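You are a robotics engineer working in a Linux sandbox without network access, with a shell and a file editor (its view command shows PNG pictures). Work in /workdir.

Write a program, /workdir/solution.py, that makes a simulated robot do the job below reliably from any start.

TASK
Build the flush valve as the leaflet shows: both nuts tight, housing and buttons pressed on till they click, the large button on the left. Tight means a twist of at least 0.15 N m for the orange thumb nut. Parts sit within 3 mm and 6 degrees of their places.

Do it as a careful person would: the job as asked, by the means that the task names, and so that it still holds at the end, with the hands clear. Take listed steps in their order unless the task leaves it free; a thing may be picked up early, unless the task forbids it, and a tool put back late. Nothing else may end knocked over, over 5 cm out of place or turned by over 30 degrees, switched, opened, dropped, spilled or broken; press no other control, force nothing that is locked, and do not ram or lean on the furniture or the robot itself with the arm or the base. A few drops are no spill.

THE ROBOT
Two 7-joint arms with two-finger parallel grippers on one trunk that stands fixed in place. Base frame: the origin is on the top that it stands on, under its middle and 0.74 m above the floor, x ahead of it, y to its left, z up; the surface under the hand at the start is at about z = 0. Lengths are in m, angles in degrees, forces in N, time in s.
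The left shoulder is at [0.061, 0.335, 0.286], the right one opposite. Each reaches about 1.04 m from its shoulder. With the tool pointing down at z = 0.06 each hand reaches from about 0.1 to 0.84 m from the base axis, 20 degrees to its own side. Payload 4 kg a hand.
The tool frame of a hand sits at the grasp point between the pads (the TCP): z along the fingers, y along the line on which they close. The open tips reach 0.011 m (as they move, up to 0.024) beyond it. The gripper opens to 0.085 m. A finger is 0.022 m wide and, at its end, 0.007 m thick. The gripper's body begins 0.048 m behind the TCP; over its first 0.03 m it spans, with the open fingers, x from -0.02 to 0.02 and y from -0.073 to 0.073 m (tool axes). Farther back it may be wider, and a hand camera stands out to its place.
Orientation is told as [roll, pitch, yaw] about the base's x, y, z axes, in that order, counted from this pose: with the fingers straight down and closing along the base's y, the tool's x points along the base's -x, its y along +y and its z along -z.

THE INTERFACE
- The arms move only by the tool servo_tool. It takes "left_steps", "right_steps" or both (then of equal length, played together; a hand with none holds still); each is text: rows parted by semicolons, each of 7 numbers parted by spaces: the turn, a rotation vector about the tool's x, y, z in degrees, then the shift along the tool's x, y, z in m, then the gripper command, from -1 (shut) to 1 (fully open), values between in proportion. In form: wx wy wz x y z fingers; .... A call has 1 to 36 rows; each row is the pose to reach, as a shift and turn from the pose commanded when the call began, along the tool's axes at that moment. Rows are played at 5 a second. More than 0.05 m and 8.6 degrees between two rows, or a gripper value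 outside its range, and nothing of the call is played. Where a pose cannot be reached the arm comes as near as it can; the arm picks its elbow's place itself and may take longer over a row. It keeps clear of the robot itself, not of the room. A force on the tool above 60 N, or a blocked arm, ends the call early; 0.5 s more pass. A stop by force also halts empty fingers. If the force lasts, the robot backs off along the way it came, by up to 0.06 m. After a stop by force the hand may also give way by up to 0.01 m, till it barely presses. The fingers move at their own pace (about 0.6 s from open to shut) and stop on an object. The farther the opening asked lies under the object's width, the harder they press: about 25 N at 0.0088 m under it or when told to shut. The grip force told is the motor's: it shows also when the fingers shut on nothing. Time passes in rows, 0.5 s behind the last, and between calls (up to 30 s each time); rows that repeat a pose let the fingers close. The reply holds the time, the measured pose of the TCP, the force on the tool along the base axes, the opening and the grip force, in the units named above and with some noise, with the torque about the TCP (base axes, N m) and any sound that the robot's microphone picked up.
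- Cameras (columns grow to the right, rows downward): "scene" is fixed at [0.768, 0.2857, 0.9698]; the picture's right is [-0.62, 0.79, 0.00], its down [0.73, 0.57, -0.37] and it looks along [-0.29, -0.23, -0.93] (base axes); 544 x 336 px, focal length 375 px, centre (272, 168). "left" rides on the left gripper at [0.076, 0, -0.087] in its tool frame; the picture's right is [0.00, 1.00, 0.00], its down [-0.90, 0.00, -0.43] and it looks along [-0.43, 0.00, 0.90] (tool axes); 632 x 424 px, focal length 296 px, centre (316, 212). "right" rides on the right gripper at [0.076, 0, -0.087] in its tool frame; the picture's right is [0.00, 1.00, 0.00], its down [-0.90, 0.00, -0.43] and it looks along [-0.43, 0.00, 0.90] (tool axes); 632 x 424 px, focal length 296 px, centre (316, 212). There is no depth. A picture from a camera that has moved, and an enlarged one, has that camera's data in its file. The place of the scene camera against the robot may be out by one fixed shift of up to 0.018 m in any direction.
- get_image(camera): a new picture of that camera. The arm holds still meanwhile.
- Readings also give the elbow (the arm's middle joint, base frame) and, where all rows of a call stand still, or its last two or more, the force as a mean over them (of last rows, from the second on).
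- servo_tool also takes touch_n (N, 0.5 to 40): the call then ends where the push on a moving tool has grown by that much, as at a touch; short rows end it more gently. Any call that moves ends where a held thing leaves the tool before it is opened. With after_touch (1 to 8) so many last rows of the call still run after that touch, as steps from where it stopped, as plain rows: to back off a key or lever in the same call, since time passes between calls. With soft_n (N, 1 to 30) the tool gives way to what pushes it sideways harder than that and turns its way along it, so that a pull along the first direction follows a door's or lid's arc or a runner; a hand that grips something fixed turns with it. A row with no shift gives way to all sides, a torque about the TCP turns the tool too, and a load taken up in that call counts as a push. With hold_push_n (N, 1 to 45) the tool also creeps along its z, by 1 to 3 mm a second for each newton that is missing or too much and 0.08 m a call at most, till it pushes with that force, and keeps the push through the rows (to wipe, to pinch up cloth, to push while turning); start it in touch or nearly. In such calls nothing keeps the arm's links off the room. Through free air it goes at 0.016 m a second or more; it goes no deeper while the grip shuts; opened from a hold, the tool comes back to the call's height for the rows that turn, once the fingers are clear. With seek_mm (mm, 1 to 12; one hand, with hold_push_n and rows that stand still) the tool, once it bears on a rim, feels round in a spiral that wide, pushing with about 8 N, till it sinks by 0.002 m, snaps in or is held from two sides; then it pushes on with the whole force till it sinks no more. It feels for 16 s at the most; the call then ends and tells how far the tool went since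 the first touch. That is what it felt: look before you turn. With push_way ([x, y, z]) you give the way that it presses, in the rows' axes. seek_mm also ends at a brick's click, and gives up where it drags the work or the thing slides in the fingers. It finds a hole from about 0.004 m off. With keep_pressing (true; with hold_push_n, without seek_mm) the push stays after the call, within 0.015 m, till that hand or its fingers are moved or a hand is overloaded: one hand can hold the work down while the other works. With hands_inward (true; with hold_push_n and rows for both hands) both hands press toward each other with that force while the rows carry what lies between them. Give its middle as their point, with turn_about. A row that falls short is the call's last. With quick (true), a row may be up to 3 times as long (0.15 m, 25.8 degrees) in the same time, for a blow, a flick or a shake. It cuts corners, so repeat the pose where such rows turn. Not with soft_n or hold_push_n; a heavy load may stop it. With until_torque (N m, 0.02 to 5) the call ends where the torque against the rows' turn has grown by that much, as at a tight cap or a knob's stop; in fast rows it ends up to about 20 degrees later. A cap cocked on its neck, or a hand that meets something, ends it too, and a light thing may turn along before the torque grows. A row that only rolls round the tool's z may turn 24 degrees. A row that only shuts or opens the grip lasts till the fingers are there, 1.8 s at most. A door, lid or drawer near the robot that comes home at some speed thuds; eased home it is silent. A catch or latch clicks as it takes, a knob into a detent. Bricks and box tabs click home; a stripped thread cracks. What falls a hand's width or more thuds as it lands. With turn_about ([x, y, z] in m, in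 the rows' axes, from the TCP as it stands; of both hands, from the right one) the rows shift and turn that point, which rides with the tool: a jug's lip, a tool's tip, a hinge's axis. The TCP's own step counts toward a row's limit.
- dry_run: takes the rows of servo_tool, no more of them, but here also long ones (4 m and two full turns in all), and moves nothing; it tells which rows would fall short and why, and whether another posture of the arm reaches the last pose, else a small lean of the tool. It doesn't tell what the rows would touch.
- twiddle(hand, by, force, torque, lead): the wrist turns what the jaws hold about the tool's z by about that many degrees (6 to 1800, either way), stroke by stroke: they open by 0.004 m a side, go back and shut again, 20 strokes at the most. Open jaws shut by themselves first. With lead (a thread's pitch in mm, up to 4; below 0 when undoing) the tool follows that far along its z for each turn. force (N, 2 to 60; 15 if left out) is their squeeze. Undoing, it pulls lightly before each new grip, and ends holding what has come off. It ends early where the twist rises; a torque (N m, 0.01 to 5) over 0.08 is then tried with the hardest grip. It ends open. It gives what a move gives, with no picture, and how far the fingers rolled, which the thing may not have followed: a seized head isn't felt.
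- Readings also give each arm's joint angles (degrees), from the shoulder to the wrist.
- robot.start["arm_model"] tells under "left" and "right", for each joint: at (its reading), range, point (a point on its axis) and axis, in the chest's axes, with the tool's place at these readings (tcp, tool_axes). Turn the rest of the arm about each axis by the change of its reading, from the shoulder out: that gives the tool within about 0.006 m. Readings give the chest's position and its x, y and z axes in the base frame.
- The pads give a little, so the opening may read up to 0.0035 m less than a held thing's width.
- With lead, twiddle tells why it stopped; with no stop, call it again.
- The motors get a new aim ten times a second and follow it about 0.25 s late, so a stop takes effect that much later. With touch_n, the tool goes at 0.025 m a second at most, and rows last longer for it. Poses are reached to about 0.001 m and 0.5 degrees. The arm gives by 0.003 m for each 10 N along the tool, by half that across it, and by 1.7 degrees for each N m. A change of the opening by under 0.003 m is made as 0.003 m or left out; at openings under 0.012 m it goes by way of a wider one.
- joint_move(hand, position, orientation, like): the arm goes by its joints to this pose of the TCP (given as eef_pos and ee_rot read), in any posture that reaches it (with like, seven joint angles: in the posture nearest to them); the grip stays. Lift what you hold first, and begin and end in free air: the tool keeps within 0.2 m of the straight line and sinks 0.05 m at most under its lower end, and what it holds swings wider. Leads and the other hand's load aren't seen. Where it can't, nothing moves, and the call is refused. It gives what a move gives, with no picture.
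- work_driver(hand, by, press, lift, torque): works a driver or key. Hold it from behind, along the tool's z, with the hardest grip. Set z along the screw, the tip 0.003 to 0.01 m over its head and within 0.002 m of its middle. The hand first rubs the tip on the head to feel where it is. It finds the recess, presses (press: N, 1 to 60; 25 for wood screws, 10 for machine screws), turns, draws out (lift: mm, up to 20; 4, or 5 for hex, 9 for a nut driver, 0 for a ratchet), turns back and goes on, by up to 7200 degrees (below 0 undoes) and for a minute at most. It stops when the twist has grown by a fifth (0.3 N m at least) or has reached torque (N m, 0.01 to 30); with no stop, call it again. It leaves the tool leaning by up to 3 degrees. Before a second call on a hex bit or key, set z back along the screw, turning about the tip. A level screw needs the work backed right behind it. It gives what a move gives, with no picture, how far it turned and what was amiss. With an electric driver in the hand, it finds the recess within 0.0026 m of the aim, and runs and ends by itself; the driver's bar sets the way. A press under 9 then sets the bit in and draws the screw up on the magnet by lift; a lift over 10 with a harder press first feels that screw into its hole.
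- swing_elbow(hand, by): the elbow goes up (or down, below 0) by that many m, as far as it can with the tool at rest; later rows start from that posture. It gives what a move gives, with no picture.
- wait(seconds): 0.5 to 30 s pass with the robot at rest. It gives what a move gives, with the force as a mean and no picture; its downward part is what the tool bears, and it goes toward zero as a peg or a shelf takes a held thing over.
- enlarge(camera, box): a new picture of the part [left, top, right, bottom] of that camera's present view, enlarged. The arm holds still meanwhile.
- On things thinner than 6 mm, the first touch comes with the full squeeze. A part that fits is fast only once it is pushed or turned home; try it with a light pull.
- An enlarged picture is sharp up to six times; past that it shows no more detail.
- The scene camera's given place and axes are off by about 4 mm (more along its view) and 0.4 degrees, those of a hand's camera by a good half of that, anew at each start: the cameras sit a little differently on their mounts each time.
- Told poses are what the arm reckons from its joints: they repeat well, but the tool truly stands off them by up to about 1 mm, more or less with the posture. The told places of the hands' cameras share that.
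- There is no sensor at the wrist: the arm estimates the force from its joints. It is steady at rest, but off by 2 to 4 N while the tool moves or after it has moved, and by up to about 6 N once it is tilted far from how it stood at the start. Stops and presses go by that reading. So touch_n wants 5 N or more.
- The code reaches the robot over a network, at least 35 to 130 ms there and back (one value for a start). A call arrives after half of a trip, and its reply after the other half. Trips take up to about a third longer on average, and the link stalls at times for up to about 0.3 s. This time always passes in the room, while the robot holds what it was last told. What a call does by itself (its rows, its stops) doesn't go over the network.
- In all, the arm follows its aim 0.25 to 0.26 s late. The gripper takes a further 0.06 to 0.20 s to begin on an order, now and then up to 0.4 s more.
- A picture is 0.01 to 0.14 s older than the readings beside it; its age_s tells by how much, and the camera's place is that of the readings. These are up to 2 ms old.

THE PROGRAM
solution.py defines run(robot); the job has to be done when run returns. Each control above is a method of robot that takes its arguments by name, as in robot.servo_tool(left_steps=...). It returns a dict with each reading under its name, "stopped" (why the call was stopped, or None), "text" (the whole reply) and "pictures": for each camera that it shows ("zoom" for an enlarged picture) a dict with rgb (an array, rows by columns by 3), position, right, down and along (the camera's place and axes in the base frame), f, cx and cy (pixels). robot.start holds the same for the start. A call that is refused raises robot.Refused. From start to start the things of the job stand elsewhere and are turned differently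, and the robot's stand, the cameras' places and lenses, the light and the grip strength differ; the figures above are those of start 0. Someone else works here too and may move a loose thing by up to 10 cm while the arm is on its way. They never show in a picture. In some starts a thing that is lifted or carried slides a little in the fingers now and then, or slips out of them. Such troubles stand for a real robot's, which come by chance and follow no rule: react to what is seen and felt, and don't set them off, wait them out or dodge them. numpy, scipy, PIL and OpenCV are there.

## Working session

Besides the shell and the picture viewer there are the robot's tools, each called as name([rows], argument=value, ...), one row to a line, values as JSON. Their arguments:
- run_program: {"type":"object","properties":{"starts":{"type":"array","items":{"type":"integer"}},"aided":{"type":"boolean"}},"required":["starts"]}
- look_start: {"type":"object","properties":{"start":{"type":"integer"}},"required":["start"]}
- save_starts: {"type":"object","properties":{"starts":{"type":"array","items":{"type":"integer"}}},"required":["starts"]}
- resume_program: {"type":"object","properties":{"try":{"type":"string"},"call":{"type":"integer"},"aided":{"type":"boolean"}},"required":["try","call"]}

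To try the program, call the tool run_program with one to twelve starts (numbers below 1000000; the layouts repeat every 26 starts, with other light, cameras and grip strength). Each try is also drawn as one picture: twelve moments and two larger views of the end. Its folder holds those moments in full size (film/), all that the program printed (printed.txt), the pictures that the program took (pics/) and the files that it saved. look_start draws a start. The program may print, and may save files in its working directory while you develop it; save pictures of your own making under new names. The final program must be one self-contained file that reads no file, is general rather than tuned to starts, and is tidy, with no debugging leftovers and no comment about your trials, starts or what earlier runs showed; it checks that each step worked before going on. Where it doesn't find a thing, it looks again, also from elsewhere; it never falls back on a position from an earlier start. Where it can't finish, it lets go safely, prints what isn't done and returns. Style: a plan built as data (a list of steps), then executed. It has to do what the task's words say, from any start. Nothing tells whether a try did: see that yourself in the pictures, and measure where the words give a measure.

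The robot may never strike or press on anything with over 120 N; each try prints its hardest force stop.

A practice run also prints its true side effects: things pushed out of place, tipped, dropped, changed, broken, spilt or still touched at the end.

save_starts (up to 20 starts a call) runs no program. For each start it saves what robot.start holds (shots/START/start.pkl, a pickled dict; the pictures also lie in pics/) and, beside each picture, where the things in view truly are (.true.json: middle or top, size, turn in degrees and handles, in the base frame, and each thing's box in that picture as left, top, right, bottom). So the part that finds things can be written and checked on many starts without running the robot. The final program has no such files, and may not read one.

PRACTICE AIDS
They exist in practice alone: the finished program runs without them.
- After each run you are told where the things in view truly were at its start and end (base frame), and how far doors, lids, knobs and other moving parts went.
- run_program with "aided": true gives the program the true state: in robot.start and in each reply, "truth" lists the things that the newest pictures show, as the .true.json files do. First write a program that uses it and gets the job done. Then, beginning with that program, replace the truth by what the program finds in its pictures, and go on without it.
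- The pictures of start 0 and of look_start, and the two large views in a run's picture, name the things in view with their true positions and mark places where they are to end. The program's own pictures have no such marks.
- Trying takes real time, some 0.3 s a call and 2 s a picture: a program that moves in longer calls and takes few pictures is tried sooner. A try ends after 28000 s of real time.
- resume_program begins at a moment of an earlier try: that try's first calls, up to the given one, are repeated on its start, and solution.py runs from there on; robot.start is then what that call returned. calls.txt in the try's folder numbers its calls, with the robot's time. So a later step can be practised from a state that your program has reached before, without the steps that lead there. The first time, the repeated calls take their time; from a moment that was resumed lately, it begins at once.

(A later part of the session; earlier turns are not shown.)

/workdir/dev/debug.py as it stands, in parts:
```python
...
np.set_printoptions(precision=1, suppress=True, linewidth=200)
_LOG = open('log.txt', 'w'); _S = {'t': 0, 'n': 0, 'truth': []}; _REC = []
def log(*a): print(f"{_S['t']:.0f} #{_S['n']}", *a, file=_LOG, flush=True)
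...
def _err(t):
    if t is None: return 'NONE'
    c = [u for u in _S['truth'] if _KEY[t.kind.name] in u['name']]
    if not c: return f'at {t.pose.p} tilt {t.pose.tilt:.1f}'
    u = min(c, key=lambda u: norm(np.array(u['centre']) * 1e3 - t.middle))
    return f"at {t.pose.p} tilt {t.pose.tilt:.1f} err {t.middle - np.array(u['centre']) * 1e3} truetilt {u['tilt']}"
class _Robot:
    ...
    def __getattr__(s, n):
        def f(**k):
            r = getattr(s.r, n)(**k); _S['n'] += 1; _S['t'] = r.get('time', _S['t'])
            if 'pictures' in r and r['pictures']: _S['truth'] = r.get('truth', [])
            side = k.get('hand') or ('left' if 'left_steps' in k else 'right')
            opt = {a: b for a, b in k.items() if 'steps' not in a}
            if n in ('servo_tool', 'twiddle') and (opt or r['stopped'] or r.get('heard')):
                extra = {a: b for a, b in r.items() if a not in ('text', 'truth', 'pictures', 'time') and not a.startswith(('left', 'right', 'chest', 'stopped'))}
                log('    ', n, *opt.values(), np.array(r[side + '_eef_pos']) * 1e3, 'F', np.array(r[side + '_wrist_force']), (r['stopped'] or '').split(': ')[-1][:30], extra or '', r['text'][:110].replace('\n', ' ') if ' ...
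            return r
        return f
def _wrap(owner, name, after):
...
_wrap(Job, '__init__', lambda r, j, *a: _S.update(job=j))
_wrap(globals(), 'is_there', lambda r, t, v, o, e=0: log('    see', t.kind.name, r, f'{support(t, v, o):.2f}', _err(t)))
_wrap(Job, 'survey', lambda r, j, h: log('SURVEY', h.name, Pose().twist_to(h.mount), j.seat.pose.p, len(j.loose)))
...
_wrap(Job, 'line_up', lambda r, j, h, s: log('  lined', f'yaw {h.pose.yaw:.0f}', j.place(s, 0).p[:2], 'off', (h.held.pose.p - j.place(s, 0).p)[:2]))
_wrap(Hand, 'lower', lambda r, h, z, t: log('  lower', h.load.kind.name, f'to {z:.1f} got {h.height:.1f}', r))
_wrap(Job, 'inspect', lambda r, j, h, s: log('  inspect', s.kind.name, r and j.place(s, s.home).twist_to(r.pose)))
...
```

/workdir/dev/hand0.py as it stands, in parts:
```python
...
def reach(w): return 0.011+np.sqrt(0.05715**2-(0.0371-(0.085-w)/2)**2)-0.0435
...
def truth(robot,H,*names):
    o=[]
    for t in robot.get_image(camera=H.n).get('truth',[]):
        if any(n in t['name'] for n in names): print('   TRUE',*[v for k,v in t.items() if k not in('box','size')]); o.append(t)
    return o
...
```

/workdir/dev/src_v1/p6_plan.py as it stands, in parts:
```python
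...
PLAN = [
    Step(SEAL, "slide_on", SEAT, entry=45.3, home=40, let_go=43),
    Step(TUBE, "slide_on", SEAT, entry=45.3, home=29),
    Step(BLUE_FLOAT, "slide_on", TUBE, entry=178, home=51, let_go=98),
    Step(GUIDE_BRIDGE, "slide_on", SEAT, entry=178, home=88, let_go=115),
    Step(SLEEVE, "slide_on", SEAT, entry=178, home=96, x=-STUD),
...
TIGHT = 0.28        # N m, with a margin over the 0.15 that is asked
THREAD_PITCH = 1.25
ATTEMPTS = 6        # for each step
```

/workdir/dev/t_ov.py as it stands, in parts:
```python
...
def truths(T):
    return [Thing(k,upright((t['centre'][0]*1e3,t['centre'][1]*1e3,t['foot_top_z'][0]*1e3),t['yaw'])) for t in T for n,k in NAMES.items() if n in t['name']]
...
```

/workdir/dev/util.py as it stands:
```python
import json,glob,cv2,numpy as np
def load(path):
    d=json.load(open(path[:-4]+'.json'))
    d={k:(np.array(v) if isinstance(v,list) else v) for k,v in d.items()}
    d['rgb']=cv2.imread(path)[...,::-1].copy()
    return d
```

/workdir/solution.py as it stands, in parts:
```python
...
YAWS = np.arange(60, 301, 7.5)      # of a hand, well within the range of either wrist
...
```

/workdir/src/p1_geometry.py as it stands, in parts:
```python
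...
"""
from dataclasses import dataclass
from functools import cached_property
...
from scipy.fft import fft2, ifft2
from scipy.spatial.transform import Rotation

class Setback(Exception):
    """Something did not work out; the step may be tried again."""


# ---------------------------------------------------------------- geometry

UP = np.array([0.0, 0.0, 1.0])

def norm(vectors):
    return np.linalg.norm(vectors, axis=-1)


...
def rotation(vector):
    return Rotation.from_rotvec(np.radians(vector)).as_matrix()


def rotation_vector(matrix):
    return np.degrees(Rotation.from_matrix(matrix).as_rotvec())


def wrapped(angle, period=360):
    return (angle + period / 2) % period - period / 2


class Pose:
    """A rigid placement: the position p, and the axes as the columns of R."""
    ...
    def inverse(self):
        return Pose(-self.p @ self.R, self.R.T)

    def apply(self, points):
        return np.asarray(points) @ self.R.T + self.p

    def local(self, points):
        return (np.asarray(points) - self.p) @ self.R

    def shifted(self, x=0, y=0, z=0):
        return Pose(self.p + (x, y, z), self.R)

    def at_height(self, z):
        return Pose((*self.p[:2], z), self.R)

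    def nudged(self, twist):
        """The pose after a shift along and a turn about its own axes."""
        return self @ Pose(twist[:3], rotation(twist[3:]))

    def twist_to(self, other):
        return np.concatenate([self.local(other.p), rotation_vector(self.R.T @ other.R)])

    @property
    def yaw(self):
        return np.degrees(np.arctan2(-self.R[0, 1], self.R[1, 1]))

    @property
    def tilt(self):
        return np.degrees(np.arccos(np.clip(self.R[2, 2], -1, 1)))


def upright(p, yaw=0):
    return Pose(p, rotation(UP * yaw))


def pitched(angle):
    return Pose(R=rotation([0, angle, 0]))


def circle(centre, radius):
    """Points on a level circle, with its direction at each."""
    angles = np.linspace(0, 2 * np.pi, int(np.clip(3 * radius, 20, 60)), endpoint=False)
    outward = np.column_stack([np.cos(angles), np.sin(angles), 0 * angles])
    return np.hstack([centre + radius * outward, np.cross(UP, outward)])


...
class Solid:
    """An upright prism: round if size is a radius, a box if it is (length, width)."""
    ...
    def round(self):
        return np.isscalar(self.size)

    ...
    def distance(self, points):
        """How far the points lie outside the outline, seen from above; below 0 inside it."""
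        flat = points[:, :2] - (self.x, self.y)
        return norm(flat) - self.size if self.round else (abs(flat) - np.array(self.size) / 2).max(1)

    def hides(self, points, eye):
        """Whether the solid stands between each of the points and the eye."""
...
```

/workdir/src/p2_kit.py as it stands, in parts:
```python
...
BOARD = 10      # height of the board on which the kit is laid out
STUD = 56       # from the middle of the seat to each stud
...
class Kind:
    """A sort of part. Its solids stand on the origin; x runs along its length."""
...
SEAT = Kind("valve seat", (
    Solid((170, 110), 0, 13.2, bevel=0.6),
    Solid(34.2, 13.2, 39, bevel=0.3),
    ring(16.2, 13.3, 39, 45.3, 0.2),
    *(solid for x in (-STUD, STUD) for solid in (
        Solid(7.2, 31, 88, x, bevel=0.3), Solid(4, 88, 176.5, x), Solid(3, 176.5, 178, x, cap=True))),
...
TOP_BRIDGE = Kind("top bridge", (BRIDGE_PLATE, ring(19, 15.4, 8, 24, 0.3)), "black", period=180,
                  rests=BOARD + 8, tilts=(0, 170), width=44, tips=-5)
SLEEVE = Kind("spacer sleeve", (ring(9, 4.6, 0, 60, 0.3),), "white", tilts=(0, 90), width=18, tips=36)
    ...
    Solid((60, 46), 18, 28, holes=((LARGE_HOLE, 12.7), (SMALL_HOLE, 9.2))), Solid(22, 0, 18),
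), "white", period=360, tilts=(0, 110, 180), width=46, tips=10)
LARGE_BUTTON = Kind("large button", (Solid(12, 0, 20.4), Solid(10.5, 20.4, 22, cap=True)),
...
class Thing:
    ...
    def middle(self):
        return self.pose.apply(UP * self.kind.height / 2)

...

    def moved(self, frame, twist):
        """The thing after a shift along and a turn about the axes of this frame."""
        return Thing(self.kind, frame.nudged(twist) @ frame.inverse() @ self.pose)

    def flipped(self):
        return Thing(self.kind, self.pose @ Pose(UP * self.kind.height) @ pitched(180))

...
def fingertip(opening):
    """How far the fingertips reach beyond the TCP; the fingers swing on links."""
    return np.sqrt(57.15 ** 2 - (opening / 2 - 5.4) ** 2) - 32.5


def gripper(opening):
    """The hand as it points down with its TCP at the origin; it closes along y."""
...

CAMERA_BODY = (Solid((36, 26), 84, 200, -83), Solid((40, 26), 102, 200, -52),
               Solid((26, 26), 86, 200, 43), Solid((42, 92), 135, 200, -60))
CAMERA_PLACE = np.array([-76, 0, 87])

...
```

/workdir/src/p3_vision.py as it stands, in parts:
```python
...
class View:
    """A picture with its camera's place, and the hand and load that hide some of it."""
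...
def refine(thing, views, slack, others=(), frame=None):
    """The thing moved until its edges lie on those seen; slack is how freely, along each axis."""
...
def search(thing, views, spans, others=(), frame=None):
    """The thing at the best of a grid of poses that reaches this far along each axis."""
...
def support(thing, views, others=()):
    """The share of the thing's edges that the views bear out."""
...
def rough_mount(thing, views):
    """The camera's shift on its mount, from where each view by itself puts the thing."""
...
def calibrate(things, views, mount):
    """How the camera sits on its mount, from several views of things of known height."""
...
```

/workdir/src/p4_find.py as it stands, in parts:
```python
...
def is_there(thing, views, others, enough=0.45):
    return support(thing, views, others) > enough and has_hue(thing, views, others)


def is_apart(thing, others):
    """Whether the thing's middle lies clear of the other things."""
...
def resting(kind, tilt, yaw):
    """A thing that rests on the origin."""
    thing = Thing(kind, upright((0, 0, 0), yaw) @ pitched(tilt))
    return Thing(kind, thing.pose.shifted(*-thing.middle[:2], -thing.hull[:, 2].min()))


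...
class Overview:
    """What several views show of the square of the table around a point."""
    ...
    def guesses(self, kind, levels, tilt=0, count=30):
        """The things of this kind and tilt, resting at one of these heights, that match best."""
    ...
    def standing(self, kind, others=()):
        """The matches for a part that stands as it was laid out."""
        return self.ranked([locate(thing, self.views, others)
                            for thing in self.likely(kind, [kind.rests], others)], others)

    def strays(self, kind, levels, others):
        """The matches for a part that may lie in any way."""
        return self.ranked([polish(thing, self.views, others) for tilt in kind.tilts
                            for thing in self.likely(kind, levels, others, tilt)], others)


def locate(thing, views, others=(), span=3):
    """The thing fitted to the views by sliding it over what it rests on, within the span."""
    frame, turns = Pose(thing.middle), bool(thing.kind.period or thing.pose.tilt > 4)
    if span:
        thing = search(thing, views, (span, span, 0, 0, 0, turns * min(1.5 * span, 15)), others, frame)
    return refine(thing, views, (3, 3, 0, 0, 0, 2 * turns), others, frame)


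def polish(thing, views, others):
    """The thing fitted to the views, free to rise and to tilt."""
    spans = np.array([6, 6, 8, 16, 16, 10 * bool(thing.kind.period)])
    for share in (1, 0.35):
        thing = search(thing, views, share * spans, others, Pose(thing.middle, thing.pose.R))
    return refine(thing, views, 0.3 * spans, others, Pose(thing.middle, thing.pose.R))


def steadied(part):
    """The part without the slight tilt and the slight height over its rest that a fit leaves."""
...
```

```bash
cd /workdir; sed -i 's/period=360, tilts=(0, 110, 180)/period=360, tilts=(0, 66, 180)/; s/tilts=(0, 170)/tilts=(0, 175)/' src/p2_kit.py
python3 - <<'EOF'
s=open('src/p1_geometry.py').read()
s=s.replace('''    """Something did not work out; the step may be tried again."""
''','''    """Something did not work out; the step may be tried again."""


class Defeat(Exception):
    """The job cannot be finished."""
''')
s=s.replace('''    def at_height(self, z):
        return Pose((*self.p[:2], z), self.R)
''','''    def at_height(self, z):
        return Pose((*self.p[:2], z), self.R)

    def backed(self, distance):
        return self @ Pose(UP * distance)
''')
open('src/p1_geometry.py','w').write(s)
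s=open('src/p2_kit.py').read()
s=s.replace('''        return Thing(self.kind, self.pose @ Pose(UP * self.kind.height) @ pitched(180))''','''        return Thing(self.kind, self.pose.backed(self.kind.height) @ pitched(180))''')
s=s.replace('''    def moved(self, frame, twist):''','''    @property
    def bottom(self):
        return self.hull[:, 2].min()

    def moved(self, frame, twist):''')
i=s.index('CAMERA_BODY')
s=s[:i]+'''CAMERA = Kind("camera", (Solid((36, 26), 84, 200, -83), Solid((40, 26), 102, 200, -52),
                         Solid((26, 26), 86, 200, 43), Solid((42, 92), 135, 200, -60)))
LENS = np.array([-76, 0, 87])


def crowding(pose, opening, things, wanted=14):
    """How far the hand, coming along its axis to this pose, falls short of the wanted gap."""
    points = pose.local(np.vstack([thing.hull for thing in things]))
    gaps = [np.maximum(solid.distance(points), solid.low - points[:, 2]).min()
            for solid in gripper(opening).solids + CAMERA.solids]
    return (np.maximum(wanted - np.array(gaps), 0) ** 3).sum() ** (1 / 3)


'''
open('src/p2_kit.py','w').write(s)
s=open('src/p4_find.py').read()
s=s.replace("-thing.hull[:, 2].min()))","-thing.bottom))")
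open('src/p4_find.py','w').write(s)
EOF
cat > src/p5_hand.py <<'EOF'
# ---------------------------------------------------------------- the hands

TOOL_AXES = np.array([-1, 1, -1])       # from a hand's upright axes to those of its tool
WIDE_OPEN = 85
CRUISE = 265                            # height of the TCP at which an empty hand clears the kit


class Hand:
    """One arm. Its pose is upright when the fingers point down and close along the base's y."""

    def __init__(self, robot, name):
        self.robot, self.name, self.side = robot, name, 1 if name == "left" else -1
        self.mount = Pose()     # by how much its camera sits otherwise than is told
        self.optics = None      # of that camera, known from its first picture
        self.load = None        # what it holds, posed in its own axes
        self.clicked = False    # whether a snap was heard since it took hold
        self.read(robot.start)
        self.aim, self.asked = self.pose, min(self.opening, WIDE_OPEN)

    def read(self, reply):
        def own(key):
            return np.array(reply[f"{self.name}_{key}"], float)

        turn = Rotation.from_euler("xyz", own("ee_rot"), degrees=True).as_matrix()
        self.pose = Pose(1000 * own("eef_pos"), turn)
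        self.opening = 1000 * float(own("grip_width"))
        self.wrist_yaw = 180 - self.side * own("joint angles")[6]
        self.clicked |= "snap" in str(reply.get("heard"))

    @property
    def held(self):
        return self.load and Thing(self.load.kind, self.pose @ self.load.pose)

    @property
    def height(self):
        """That of the load's foot over the board."""
        return self.held.pose.p[2] - BOARD

    def path(self, goal, stride=40, turn=7.5):
        """The straight way to the goal, turning the way that keeps the wrist within its range."""
        start = self.aim
        first = self.wrist_yaw + wrapped(start.yaw - self.wrist_yaw)
        last = first + wrapped(goal.yaw - first)
        if abs(last - first) > 20:
            last = goal.yaw % 360
        leans = [rotation_vector(pose.R @ rotation(-UP * pose.yaw)) for pose in (start, goal)]
        count = int(np.ceil(max(norm(goal.p - start.p) / stride,
                                (abs(last - first) + norm(leans[1] - leans[0])) / turn, 1)))
        return [Pose(start.p + share * (goal.p - start.p),
                     rotation(leans[0] + share * (leans[1] - leans[0]))
                     @ rotation(UP * (first + share * (last - first))))
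                for share in np.arange(1, count + 1) / count]

    def rows(self, poses):
        fingers, rows = np.clip(2 * self.asked / WIDE_OPEN - 1, -1, 1), []
        for pose in poses:
            shift, turn = self.aim.twist_to(pose).reshape(2, 3) * TOOL_AXES
            rows.append(" ".join(f"{value:.5f}" for value in (*turn, *shift / 1000, fingers)))
        return {f"{self.name}_steps": ";".join(rows)}

    def reaches(self, goal):
        poses = self.path(goal.at_height(CRUISE), 200, 40) + [goal.backed(60), goal]
        return "every row is in reach" in self.robot.dry_run(**self.rows(poses))["text"]

    def play(self, poses, **options):
        """Runs one call through these poses. Tells whether it ended at a touch."""
        reply = self.robot.servo_tool(**self.rows(poses), **options)
        self.read(reply)
        goal, stopped = poses[-1], reply["stopped"] or ""
        touched, pushed = "as much as was asked" in stopped, "hold_push_n" in options
        astray = not (touched or pushed) and (stopped or norm(goal.p - self.pose.p) > 12)
        if astray or "seek_mm" in options:
            self.aim = self.pose
        elif touched or pushed:
            self.aim = goal.backed(goal.local(self.pose.p)[2])
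        else:
            self.aim = goal.nudged(0.25 * goal.twist_to(self.pose))
        if "left the tool" in stopped:
            self.load = None
            raise Setback("the part slipped out of the fingers")
        if astray:
            raise Setback(f"the {self.name} arm did not get where it was sent: {stopped}")
        return touched

    def move(self, goal, stride=40, **options):
        """Goes straight to the goal. Tells whether it ended at a touch."""
        poses = self.path(goal, stride)
        rows = 22 if abs(poses[-1].yaw % 360 - self.aim.yaw % 360) + goal.tilt + self.aim.tilt > 150 else 36
        return any(self.play(poses[k:k + rows], **options) for k in range(0, len(poses), rows))

    def settle(self, goal):
        """Goes to the goal and makes up for it once if it ends clearly off."""
        self.move(goal)
        if norm((self.pose.p - goal.p)[:2]) > 0.6:
            self.move(goal)

    def rise(self, height):
        if self.aim.p[2] < height - 1:
            self.move(self.aim.at_height(height))

    def travel(self, goal, height=CRUISE):
        """Goes to the goal by way of a height at which nothing is in the way."""
        self.rise(height)
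        if goal.p[2] < height - 1:
            self.move(goal.at_height(height))
        self.move(goal)

    def withdraw(self):
        """Draws back gently along the fingers."""
        self.move(self.aim.backed(25 + self.aim.tilt), stride=10)

    def grip(self, opening):
        self.asked = opening
        self.play([self.aim])

    def lower(self, height, touch):
        """Lowers the load's foot toward this height over the board, till it meets this force."""
        self.move(self.aim.at_height(self.pose.p[2] + height - self.height), 4, touch_n=touch)

    def release(self):
        """Lets go of the load, if any, and rises clear."""
        if self.load or self.asked < self.opening - 3:
            self.load = None
            self.grip(self.opening + 7)
        if self.aim.p[2] < CRUISE - 1:
            self.withdraw()
            self.rise(CRUISE)

    def twiddle(self, torque, lead):
        """Screws on what lies between the fingers. Tells how far it ran, and whether it is tight."""
        reply = self.robot.twiddle(hand=self.name, by=1800, force=15, torque=torque, lead=lead)
        self.read(reply)
        self.aim, self.asked, self.load = self.pose, self.opening, None
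        if "shut on nothing" in reply["text"]:
            raise Setback("the nut is not between the fingers")
        return lead * float(reply.get("fingers rolled", 0)) / 360, "rose to the torque" in reply["text"]

    def park(self):
        place = upright((450, 420 * self.side, 340), 180)
        if norm(self.pose.p - place.p) > 20:
            self.travel(place)

    def look(self, points=None):
        """A new view: all that the camera sees, or enlarged to the part around these points."""
        box = self.box_around(points) if points is not None else None
        if box:
            picture = self.robot.enlarge(camera=self.name, box=box)["pictures"]["zoom"]
        else:
            picture = self.robot.get_image(camera=self.name)["pictures"][self.name]
        view = View(picture, self.mount, Thing(gripper(self.opening), self.pose), self.held)
        if not box:
            self.optics = view.f, view.centre, view.size, self.pose.inverse() @ view.told
        return view

    def box_around(self, points):
        f, centre, size, place = self.optics
        seen = (self.pose @ place @ self.mount).local(points)
        pixels = np.clip(f * seen[:, :2] / np.maximum(seen[:, 2:], 1) + centre, 0, size)
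        low, high = pixels.min(0) - 18, pixels.max(0) + 18
        share = max(*((high - low) / size), 0.3)
        if share > 0.85:
            return None
        corner = np.clip((low + high - share * size) / 2, 0, (1 - share) * size)
        return [int(value) for value in (*corner, *(corner + share * size))]


def viewpoint(point, yaw, height=CRUISE, ahead=0, aside=0):
    """The hand's pose with its camera over the point, or so far ahead or aside of it."""
    return upright((*point[:2], height), yaw) @ Pose((-LENS[0] - ahead, aside, 0))


def grips(part):
    """The poses in which a hand can hold the part, each with the lean of the part in the hand."""
    kind, tip = part.kind, fingertip(part.kind.width)
    body, fingers = kind.solids[0], gripper(kind.width)
    floor = BOARD if abs(part.bottom - kind.rests) < 1 else part.bottom
    for way_up, spin, lean in product((part, part.flipped())[:1 + kind.reversible],
                                      np.arange(0, 360, 180 if kind.period else 7.5), LEANS):
        held_at = max(kind.tips, (body.low + body.high) / 2) if lean else kind.tips
        pose = (way_up.pose @ upright(UP * held_at, spin) @ pitched(-lean)
                @ Pose((0, kind.aside, tip - 4 * bool(lean))))
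        if pose.tilt < 57 and abs(pose.R[2, 1]) < 0.6:
            pose = pose.shifted(z=max(floor + 2 - Thing(fingers, pose).bottom, 0))
            if Thing(CAMERA, pose).bottom > BOARD + 8:
                yield pose, lean


def as_gripped(hand, part):
    """The part in the hand's axes, as the pads have centred and squared it."""
    kind, pose = part.kind, hand.pose.inverse() @ part.pose
    if kind.reversible and pose.tilt > 90:
        pose = Thing(kind, pose).flipped().pose
    lean = np.degrees(np.arctan2(pose.R[0, 2], pose.R[2, 2]))
    turn = 180 * bool(kind.period and pose.R[1, 1] < 0)
    return Thing(kind, Pose((pose.p[0], -kind.aside, pose.p[2])) @ pitched(lean) @ upright((0, 0, 0), turn))


def holding(hand, place, yaw):
    """The hand's pose, as near this yaw as the load's shape allows, with the load at this place."""
    yaw, period = yaw + hand.load.pose.yaw, hand.load.kind.period
    yaw += wrapped(place.yaw - yaw, period) if period else 0
    return upright(place.p, yaw) @ hand.load.pose.inverse()


EOF
sed -i 's/^CRUISE = 265 .*/&\nYAWS = np.arange(60, 301, 7.5)          # of a hand, well within the range of either wrist\nLEANS = 0, 20, -20, 42, -42, 90, -90, 132, -132     # at which a part can be held/' src/p5_hand.py
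cat > src/p7_job.py <<'EOF'
# ---------------------------------------------------------------- the job

def without(things, *left_out):
    return [thing for thing in things if thing not in left_out]


class Job:
    def __init__(self, robot):
        self.setbacks = Setback, robot.Refused
        self.left, self.right = self.hands = Hand(robot, "left"), Hand(robot, "right")
        self.seat = None
        self.loose = []     # the parts that lie on the board
        self.fitted = {}    # for each finished step, its part
        self.vacated = []   # the places where parts lay, and their holders may still stand
        self.bad_grips = []

    @property
    def valve(self):
        return [self.seat, *self.fitted.values()]

    @property
    def things(self):
        return self.valve + self.loose

    def call_on(self, hand):
        """The hand, once the other one is out of its way."""
        without(self.hands, hand)[0].park()
        return hand

    def hand_for(self, point):
        beside = point[1] - self.seat.pose.p[1]
        if abs(beside) < STUD + 20:
            return self.call_on(min(self.hands, key=lambda hand: norm(hand.pose.p - point)))
        return self.call_on(self.left if beside > 0 else self.right)

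    def host(self, step):
        return next(thing for thing in self.valve if thing.kind is step.host)

    def place(self, step, height):
        """The pose of the step's part at this height on its way home."""
        host = self.host(step).pose
        spot = host.apply((step.x, 0, BOARD + step.entry - host.p[2]))
        yaw = self.seat.pose.yaw + wrapped(host.yaw - self.seat.pose.yaw, 180)
        return upright((*spot[:2], BOARD + height), yaw)

    def off_axis(self, part, step):
        return norm((part.pose.p - self.place(step, 0).p)[:2])

    def carrying_height(self, hand):
        """The height of the TCP at which the load passes over everything."""
        hang = max(hand.pose.p[2] - hand.held.bottom, norm(hand.load.pose.p))
        return max(max(thing.hull[:, 2].max() for thing in self.things) + 20 + hang, 235)

    def easiest(self, hand, options, opening, things, yaw=180):
        """Of these poses of the hand, each with a cost, the one that is cheap, roomy and in reach."""
        def cost(option):
            pose, extra = option
            wrist = pose.backed(250).p - self.seat.pose.p
            off_board = max(-wrist[0] - 130, 0) + max(abs(wrist[1]) - 400, 0)
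            return (extra + crowding(pose, opening, things) + off_board / 4 + pose.tilt / 20
                    + abs(pose.yaw % 360 - yaw) / 100 + max(abs(pose.yaw % 360 - 180) - 122, 0))

        for pose, _ in sorted(options, key=cost):
            if pose.tilt < 8 or hand.reaches(pose):
                return pose
        raise Setback("no way of holding the part is in reach")

    # ------------------------------------------------------------ looking round

    def survey(self, hand):
        """Finds the seat and the parts on this hand's side, and sets its camera right by them."""
        self.call_on(hand).asked = WIDE_OPEN
        for x, y in ((560, 100), (560, -100), (560, 300), (680, 100), (450, 100)):
            hand.travel(viewpoint((x, y * hand.side), 180, 350))
            views = [hand.look()]
            if seats := Overview(views, (x - 90, (y - 100) * hand.side)).standing(SEAT):
                break
        else:
            raise Defeat("the valve seat was not found")
        self.seat = seat = Thing(SEAT, upright(seats[0].pose.p, seats[0].pose.yaw % 180))
        for yaw, ahead in ((90, 0), (180, 100), (270, 0))[::hand.side]:
            hand.move(viewpoint(seat.pose.p, yaw, 285, ahead))
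            views.append(hand.look(seat.hull))
        hand.mount = calibrate([seat], views, rough_mount(seat, views))
        for x, y, yaw in ((0, 200, 180 + 90 * hand.side), (70, 290, 180), (70, 150, 180)):
            hand.move(viewpoint(seat.pose.p + (x, y * hand.side, 0), yaw))
            views.append(hand.look())
        overview = Overview(views[-3:], seat.pose.p + (0, 190 * hand.side, 0))
        parts, known = [], [thing.kind for thing in self.loose]
        for kind in sorted((step.kind for step in PLAN), key=lambda kind: -kind.radius):
            if kind in known:
                known.remove(kind)
            else:
                parts += [part for part in overview.standing(kind, self.things + parts)
                          if (part.middle - seat.middle)[1] * hand.side > 0][:1]
        hand.mount = calibrate([seat, *parts], views, hand.mount)
        self.loose += parts

    def examine(self, hand, guesses, enough=0.45):
        """The part as it shows from two sides at the first guess or near any of them, or None."""
        first, others, views = guesses[0], self.things, []

        def hidden(yaw):
            eye = viewpoint(first.middle, yaw, CRUISE, 110).apply(LENS)
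            return np.any([thing.hides(first.hull, eye) for thing in others], axis=0).mean()

        hand.asked = WIDE_OPEN
        yaw = min(range(90, 196, 15), key=lambda yaw: hidden(yaw) + hidden(yaw + 75) + abs(yaw - 142) / 500)
        for yaw in sorted((yaw, yaw + 75), key=lambda yaw: abs(yaw - hand.aim.yaw % 360)):
            hand.travel(viewpoint(first.middle, yaw, CRUISE, 110))
            views.append(hand.look(np.vstack([guess.hull for guess in guesses])))
        plain = refine(search(first, views, (3, 3, 4, 0, 0, 0), others), views,
                       (2, 2, 3, 1, 1, 2 * bool(first.kind.period)), others)
        fits = [plain, *(polish(guess, views, others) for guess in guesses)]
        return max((fit for fit in fits if is_there(fit, views, others, enough)), default=None,
                   key=lambda fit: support(fit, views, others) + 0.08 * (fit is plain))

    def inspect(self, hand, step):
        """The step's part as it is seen at its place or on the way there, or None."""
        return self.examine(hand, [Thing(step.kind, self.place(step, height))
                                   for height in np.arange(step.home, step.entry + 8, 13)])

    def hunt(self, kind, near):
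        """Looks for a part that is not where it was: first near that place, then all round."""
        seat = self.seat.pose.p
        levels = {0, BOARD, kind.rests, *(round(thing.pose.p[2] + thing.kind.solids[0].high)
                                          for thing in self.valve)}
        for place in (near, *(seat + (x, y, 0) for x in (0, 130) for y in (-220, 0, 220))):
            hand, views = self.hand_for(place), []
            hand.asked = WIDE_OPEN
            for ahead, aside in ((110, -80), (30, 0), (110, 80)):
                hand.travel(viewpoint(place, 180, 300, ahead, aside))
                views.append(hand.look())
            for guess in Overview(views, place).strays(kind, levels, self.things)[:3]:
                if part := self.examine(self.hand_for(guess.middle), [guess, guess.flipped()], 0.5):
                    return steadied(part)
        raise Defeat(f"the {kind.name} was not found")

    def move_valve(self, pose):
        change = pose @ self.seat.pose.inverse()
        for thing in self.valve:
            thing.pose = change @ thing.pose

    def follow_seat(self, views):
        """Updates the valve's place from these views. Tells whether they show it."""
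        others = without(self.things, self.seat)
        seat = locate(self.seat, views, others, span=4)
        if support(seat, views, others) < 0.4:
            return False
        self.move_valve(seat.pose)
        return True

    def regain_seat(self, hand, height):
        """Finds the valve again after it has been moved."""
        was = self.seat.pose
        for aside in (80, -80):
            hand.travel(viewpoint(was.p, 180, height + 40, 60, aside), height)
            views = [hand.look()]
            for guess in Overview(views, was.p).guesses(SEAT, [BOARD], count=3):
                self.move_valve(upright(guess.pose.p, was.yaw + wrapped(guess.pose.yaw - was.yaw, 180)))
                if self.follow_seat(views):
                    return
        self.move_valve(was)
        raise Setback("the valve was not found")

    def regard_load(self, hand, view):
        """Updates how the part sits in the fingers: as it did, or where it has slid."""
        held, others, view.load = hand.held, self.valve, None
        slack = 0.5, 0.5, 0.5, 0, 0.3, 0.5 * bool(held.kind.period)
        for spans in ((0, 0, 14, 0, 0, 0), (8, 0, 14, 0, 25, 0)):
            slid = search(held, [view], spans, others, hand.pose)
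            seen = refine(slid if norm(slid.hull - held.hull).max() > 2 else held,
                          [view], slack, others, hand.pose)
            if is_there(seen, [view], others, 0.42):
                hand.load = Thing(held.kind, hand.pose.inverse() @ seen.pose)
                view.load = hand.held
                return
        raise Setback(f"the {held.kind.name} does not show between the fingers")

    # ------------------------------------------------------------ taking and leaving a part

    def choose_grip(self, hand, part, opening):
        """The best grip; one from which the part can be fitted at once is much preferred."""
        def cost(pose, lean):
            failures = sum(norm(pose.twist_to(bad)) < 25 for bad in self.bad_grips)
            return 12 * bool(lean) + abs(lean) / 8 + 20 * abs(pose.R[2, 1]) * bool(lean) + 8 * failures

        options = [(pose, cost(pose, lean)) for pose, lean in grips(part)]
        return self.easiest(hand, options, opening, self.things)

    def take_hold(self, hand, part):
        """Grips the part, looking again at each stage of the way."""
        kind, others, views = part.kind, self.things, []

        def look_again(span, enough=0.45):
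            views.append(hand.look(part.hull))
            seen = locate(part, views[-1:], others, span)
            if norm(seen.middle - part.middle) > span - 1 or not is_there(seen, views[-1:], others, enough):
                raise Setback(f"the {kind.name} is not where it was")
            part.pose = locate(seen, views, others, 0).pose

        hand.asked = opening = kind.width + (9 if kind.aside else 16)
        chosen = self.choose_grip(hand, part, opening)
        grip = part.pose.inverse() @ chosen
        clear = chosen.local(part.hull)[:, 2].max() + fingertip(opening) + 25
        hand.travel(viewpoint(part.middle, chosen.yaw))
        look_again(8)
        hand.travel((part.pose @ grip).backed(clear))
        look_again(3.5)
        hand.move((part.pose @ grip).backed(clear - 15))
        self.bad_grips.append(chosen)
        if hand.move(part.pose @ grip, 8, touch_n=10) and hand.move(part.pose @ grip, 4, touch_n=8):
            raise Setback(f"the fingers met something at the {kind.name}")
        look_again(3.5, 0.35)
        hand.grip(0)
        if abs(hand.opening - kind.width) > 3.5:
            raise Setback(f"the fingers did not close on the {kind.name}")
        self.bad_grips.pop()
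        hand.load, hand.clicked = as_gripped(hand, part), False

    def lay_down(self, hand):
        """Stands the load on a free spot of the board, or lays it there if it is held too aslant."""
        lean = np.degrees(np.arctan2(*hand.load.pose.R[::2, 2]))
        turn = pitched(90 * np.sign(lean) * (abs(lean) > 65) - lean)
        taken = cKDTree(np.vstack([thing.hull for thing in self.things + self.vacated])[:, :2])
        options = []
        for x, y, yaw in product(range(-90, 121, 30), range(0, 301, 25), (90, 270)):
            pose = upright((0, 0, 0), yaw) @ turn
            part = Thing(hand.load.kind, pose @ hand.load.pose)
            shift = self.seat.pose.p + (x, y * hand.side, 0) - (*part.middle[:2], part.bottom)
            hull = part.hull + shift
            gap = min(taken.query(hull[:, :2])[0].min(), *(140, 330) - abs(hull - self.seat.pose.p).max(0)[:2])
            if gap > 3 and is_apart(Thing(part.kind, part.pose.shifted(*shift)), self.things):
                options.append((pose.shifted(*shift), -min(gap, 40) / 2))
        goal = self.easiest(hand, options, hand.opening + 8, self.things + self.vacated)
        if hand.aim.p[2] < (height := self.carrying_height(hand)):
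            hand.withdraw()
        hand.travel(goal.shifted(z=20), height)
        for _ in range(3):
            if hand.held.bottom > BOARD + 1.5:
                hand.move(goal.shifted(z=-3), 4, touch_n=6)
        hand.release()

    # ------------------------------------------------------------ fitting a part

    def lowest(self, hand, step):
        """The height down to which the hand can follow its load."""
        return step.floor + hand.load.pose.p[2]

    def line_up(self, hand, step):
        """Brings the load just over what it goes onto."""
        host, height = self.host(step), self.carrying_height(hand)
        for _ in range(3):
            end = self.place(step, max(step.home, self.lowest(hand, step)))
            yaw = self.easiest(hand, [(holding(hand, end, yaw), 0) for yaw in YAWS], step.kind.width + 8,
                               self.valve, hand.pose.yaw % 360).yaw
            hand.travel(viewpoint(end.p, yaw, height, aside=60 * (step.kind.radius > 50)), height)
            views = [hand.look(np.vstack([self.seat.hull, host.hull]))]
            if self.follow_seat(views):
                break
            self.regain_seat(hand, height)
        else:
            raise Setback("the valve does not show clearly")
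        hand.travel(holding(hand, self.place(step, step.entry + 18), yaw), height)
        mouth = self.place(step, step.entry).apply(circle((0, 0, 0), 40)[:, :3])
        views.append(hand.look(np.vstack([hand.held.hull, mouth])))
        self.regard_load(hand, views[-1])
        if hand.load.pose.tilt > 8 or self.lowest(hand, step) > step.entry - 0.5:
            raise Setback(f"the {step.kind.name} has slid too far in the fingers")
        views[0].load = Thing(step.kind, views[0].hand.pose @ hand.load.pose)
        if host is self.seat:
            self.follow_seat(views)
        else:
            host.pose = locate(host, views, without(self.valve, host), 2).pose
        hand.settle(holding(hand, self.place(step, step.entry + 3), yaw))

    def enter(self, hand, step):
        """Starts the load onto its host, feeling for the way if it catches."""
        def caught():
            return hand.height > max(step.entry - step.lead_in, self.lowest(hand, step) + 1) + 0.5

        for attempt in range(3):
            if attempt or caught() or self.off_axis(hand.held, step) > 4:
                self.line_up(hand, step)
            for touch in (7, 6):
                if caught():
                    hand.lower(max(step.entry - step.lead_in - 2, self.lowest(hand, step) - 1), touch)
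            if caught():
                hand.play([hand.aim] * 2, hold_push_n=9, seek_mm=3 + attempt)
            if not caught():
                return
        raise Setback(f"the {step.kind.name} does not go on")

    def slide_on(self, hand, step):
        """Lowers the part till it rests, or as far as the hand can follow it."""
        lowest = self.lowest(hand, step)
        for touch in (8, 10, 12):
            if hand.height > lowest + 1.5:
                hand.lower(max(step.home - 5, lowest), touch)
            if hand.height < max(step.home, lowest) + 1.5:
                return
        raise Setback(f"the {step.kind.name} sticks on its way down")

    def screw_on(self, hand, step):
        hand.lower(step.home, 6)
        height, hang = hand.height, hand.pose.p[2] - hand.height - BOARD
        for _ in range(6):
            run_down, tight = hand.twiddle(TIGHT, THREAD_PITCH)
            if tight:
                return
            height = max(height - run_down, step.home)
            hand.move(upright(self.place(step, height + hang).p, hand.pose.yaw))
        raise Setback("the nut does not come tight")

    def press_on(self, hand, step):
        hand.lower(step.home, 6)
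        for force in PRESSES:
            if not hand.clicked:
                hand.play([hand.aim] * 8, hold_push_n=force)
        if not hand.clicked:
            raise Setback(f"the {step.kind.name} does not click")

    # ------------------------------------------------------------ running the plan

    def next_part(self, step, near):
        """The part for this step: a loose one, or the one that was last had near this point."""
        if near is None:
            parts = [thing for thing in self.loose if thing.kind is step.kind]
            if parts:
                return min(parts, key=lambda thing: norm(thing.pose.p - self.seat.pose.p))
            near = self.seat.pose.p
        elif norm((near - self.place(step, 0).p)[:2]) < 90:
            if part := self.inspect(self.hand_for(near), step):
                return steadied(part)
        return self.hunt(step.kind, near)

    def is_home(self, part, step):
        miss = self.place(step, step.home).twist_to(part.pose)
        turned = wrapped(miss[5], step.kind.period) if step.kind.period else 0
        return norm(miss[:2]) < 2.8 and -4 < miss[2] < 2 and part.pose.tilt < 5 and abs(turned) < 5

    def fit(self, hand, part, step):
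        """Takes the part and brings it home. Returns it as it is seen there."""
        if part in self.loose:
            self.loose.remove(part)
            self.vacated += [part] * (part.kind.rests > BOARD)
        self.take_hold(hand, part)
        if not self.is_on_host(hand.held, step):
            hand.withdraw()
            self.regard_load(hand, hand.look(hand.held.hull))
        if hand.load.pose.tilt > 8:
            raise Setback(f"the {step.kind.name} has to be stood up first")
        self.enter(hand, step)
        getattr(self, step.action)(hand, step)
        hand.release()
        part = self.inspect(hand, step)
        if not part and step.action != "slide_on":
            return Thing(step.kind, self.place(step, step.home))    # its click or twist has told
        if not (part and self.is_home(part, step)):
            raise Setback(f"the {step.kind.name} does not sit at its place")
        return part

    def is_on_host(self, part, step):
        return self.off_axis(part, step) < 4 and part.pose.tilt < 6 and part.bottom < BOARD + step.entry - 2

    def free(self, hand, step):
        """Frees the hand after a setback."""
        if hand.load and not self.is_on_host(hand.held, step):
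            self.lay_down(hand)
        else:
            hand.release()

    def carry_out(self, step):
        hand = None
        for _ in range(ATTEMPTS):
            try:
                if hand:
                    self.free(hand, step)
                part = self.next_part(step, hand and hand.pose.p)
                if step.action != "slide_on" or not self.is_home(part, step):
                    hand = self.hand_for(part.middle)
                    part = self.fit(hand, part, step)
                self.fitted[step] = Thing(step.kind, upright((*part.middle[:2], BOARD + step.home),
                                                             part.pose.yaw * bool(step.kind.period)))
                return
            except self.setbacks as setback:
                print(f"Trying again: {setback}.")
        if hand:
            self.free(hand, step)
        raise Defeat(f"the {step.kind.name} could not be fitted")


def run(robot):
    job = Job(robot)
    try:
        job.survey(job.left)
        job.survey(job.right)
        for step in PLAN:
            job.carry_out(step)
        print("The valve is built.")
    except (Defeat, *job.setbacks) as trouble:
        missing = [step.kind.name for step in PLAN if step not in job.fitted]
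        print(f"Stopped: {trouble}. Not fitted: {', '.join(missing)}.")
    for hand in job.hands:
        with suppress(*job.setbacks):
            hand.release()
            hand.park()
EOF
sed -i 's/^from dataclasses import dataclass/from contextlib import suppress\n&/; s/^from scipy.spatial.transform import Rotation/from scipy.spatial import cKDTree\n&/' src/p1_geometry.py
sed -i 's/CAMERA_PLACE/LENS/g' dev/t_ov.py
python3 - <<'EOF'
s=open('/workdir/dev/debug.py').read()
s=s.replace("_wrap(Hand, 'lower', lambda r, h, z, t: log('  lower', h.load.kind.name, f'to {z:.1f} got {h.height:.1f}', r))","_wrap(Hand, 'lower', lambda r, h, z, t: log('  lower', h.load.kind.name, f'to {z:.1f} got {h.height:.1f}'))\n_wrap(Job, 'examine', lambda r, j, h, g, *a: log('  examine', g[0].kind.name, _err(r)))\n_wrap(Job, 'hunt', lambda r, j, k, n: log('HUNTED', k.name, _err(r)))\n_wrap(Job, 'lay_down', lambda r, j, h: log('LAID at', h.pose.p))\n_wrap(Job, 'take_hold', lambda *a: None)\n_wrap(Job, 'choose_grip', lambda r, j, h, p, o: log('  chose', r.p, f'yaw {r.yaw % 360:.0f} tilt {r.tilt:.0f} lean {(r.inverse() @ p.pose).tilt:.0f} crowd {crowding(r, o, j.things):.1f}'))")
s=s.replace("lambda r, t, v, o, e=0: log('    see'","lambda r, t, v, o, e=0: _S['seat'] and log('    see'")
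s=s.replace("_S = {'t': 0,","_S = {'seat': True, 't': 0,")
s=s.replace("r['text'][:110].replace('\\n', ' ') if 'seek_mm' in k or n == 'twiddle' else ''","r['text'][-160:].replace('\\n', ' ') if 'seek_mm' in k else ''")
open('/workdir/dev/debug.py','w').write(s)
EOF
sh dev/build.sh
```

```text
1410 solution.py
```

```bash
cd /workdir; cat > dev/t_grip.py <<'EOF'
exec(open('dev/t_ov.py').read())
for f in ('p5_hand','p6_plan','p7_job'): exec(open(f'src/{f}.py').read())
class H:
    def reaches(s,p): return True
for s in (40,41,44):
    T=truths(json.load(open(f'runs/019_start{s}/truth.json')))
    j=Job.__new__(Job); j.seat=[t for t in T if t.kind is SEAT][0]; j.loose=[steadied(t) for t in T if t.kind is not SEAT]; j.fitted={}; j.vacated=[]; j.bad_grips=[]
    for st in PLAN:
        p=j.next_part(st,None); j.loose.remove(p); o=p.kind.width+(9 if p.kind.aside else 16); t0=time.time()
        g=j.choose_grip(H(),p,o)
        print(s,p.kind.name,g.p,f'yaw {g.yaw%360:.0f} tilt {g.tilt:.0f} crowd {crowding(g,o,j.things):.1f} t {time.time()-t0:.1f}')
        j.fitted[st]=Thing(st.kind,j.place(st,st.home))
EOF
python3 dev/t_grip.py
```

```text
40 seal [ 545.   -199.5    45.14] yaw 180 tilt 0 crowd 0.0 t 0.9
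40 overflow tube [ 375.   -180.    148.92] yaw 180 tilt 0 crowd 0.0 t 0.6
40 large float [ 460.   -180.     41.41] yaw 135 tilt 0 crowd 0.0 t 0.7
40 guide bridge [ 505.   -297.     35.19] yaw 180 tilt 0 crowd 0.0 t 0.0
40 spacer sleeve [ 375.   -260.     70.54] yaw 180 tilt 0 crowd 0.0 t 0.8
40 spacer sleeve [ 375.   -325.     70.54] yaw 180 tilt 0 crowd 0.0 t 0.8
40 small float [550.   105.    38.19] yaw 180 tilt 0 crowd 0.0 t 0.7
40 top bridge [505.   240.    35.19] yaw 180 tilt 0 crowd 0.0 t 0.0
40 thumb nut [475.   100.    37.07] yaw 225 tilt 0 crowd 0.5 t 0.5
40 thumb nut [475.   162.    37.07] yaw 180 tilt 0 crowd 0.0 t 0.5
40 button housing [380.   115.    41.87] yaw 270 tilt 0 crowd 0.0 t 0.0
40 large button [375.   193.    44.27] yaw 180 tilt 0 crowd 0.0 t 0.5
40 small button [375.   251.    44.57] yaw 180 tilt 0 crowd 0.0 t 0.5
41 seal [ 545.   -199.5    45.14] yaw 180 tilt 0 crowd 0.0 t 0.6
41 overflow tube [ 375.   -180.    148.92] yaw 180 tilt 0 crowd 0.0 t 0.5
41 large float [ 460.   -180.     41.41] yaw 135 tilt 0 crowd 0.0 t 0.6
41 guide bridge [ 505.   -297.     35.19] yaw 180 tilt 0 crowd 0.0 t 0.0
41 spacer sleeve [ 375.   -260.     70.54] yaw 180 tilt 0 crowd 0.0 t 0.8
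41 spacer sleeve [ 375.   -325.     70.54] yaw 180 tilt 0 crowd 0.0 t 0.8
41 small float [550.   105.    38.19] yaw 180 tilt 0 crowd 0.0 t 0.6
41 top bridge [505.   240.    35.19] yaw 180 tilt 0 crowd 0.0 t 0.0
41 thumb nut [475.   100.    37.07] yaw 225 tilt 0 crowd 0.5 t 0.5
41 thumb nut [475.   162.    37.07] yaw 180 tilt 0 crowd 0.0 t 0.5
41 button housing [380.   115.    41.87] yaw 270 tilt 0 crowd 0.0 t 0.0
41 large button [375.   193.    44.27] yaw 180 tilt 0 crowd 0.0 t 0.5
41 small button [375.   251.    44.57] yaw 180 tilt 0 crowd 0.0 t 0.5
44 seal [ 545.   -199.5    45.14] yaw 180 tilt 0 crowd 0.0 t 0.6
44 overflow tube [ 375.   -180.    148.92] yaw 180 tilt 0 crowd 0.0 t 0.5
44 large float [ 460.   -180.     41.41] yaw 135 tilt 0 crowd 0.0 t 0.6
44 guide bridge [ 505.   -297.     35.19] yaw 180 tilt 0 crowd 0.0 t 0.0
44 spacer sleeve [ 375.   -260.     70.54] yaw 180 tilt 0 crowd 0.0 t 0.8
44 spacer sleeve [ 375.   -325.     70.54] yaw 180 tilt 0 crowd 0.0 t 0.8
44 small float [550.   105.    38.19] yaw 180 tilt 0 crowd 0.0 t 0.7
44 top bridge [505.   240.    35.19] yaw 180 tilt 0 crowd 0.0 t 0.0
44 thumb nut [475.   100.    37.07] yaw 225 tilt 0 crowd 0.5 t 0.5
44 thumb nut [475.   162.    37.07] yaw 180 tilt 0 crowd 0.0 t 0.6
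44 button housing [380.   115.    41.87] yaw 270 tilt 0 crowd 0.0 t 0.0
44 large button [375.   193.    44.27] yaw 180 tilt 0 crowd 0.0 t 0.6
44 small button [375.   251.    44.57] yaw 180 tilt 0 crowd 0.0 t 0.6
```

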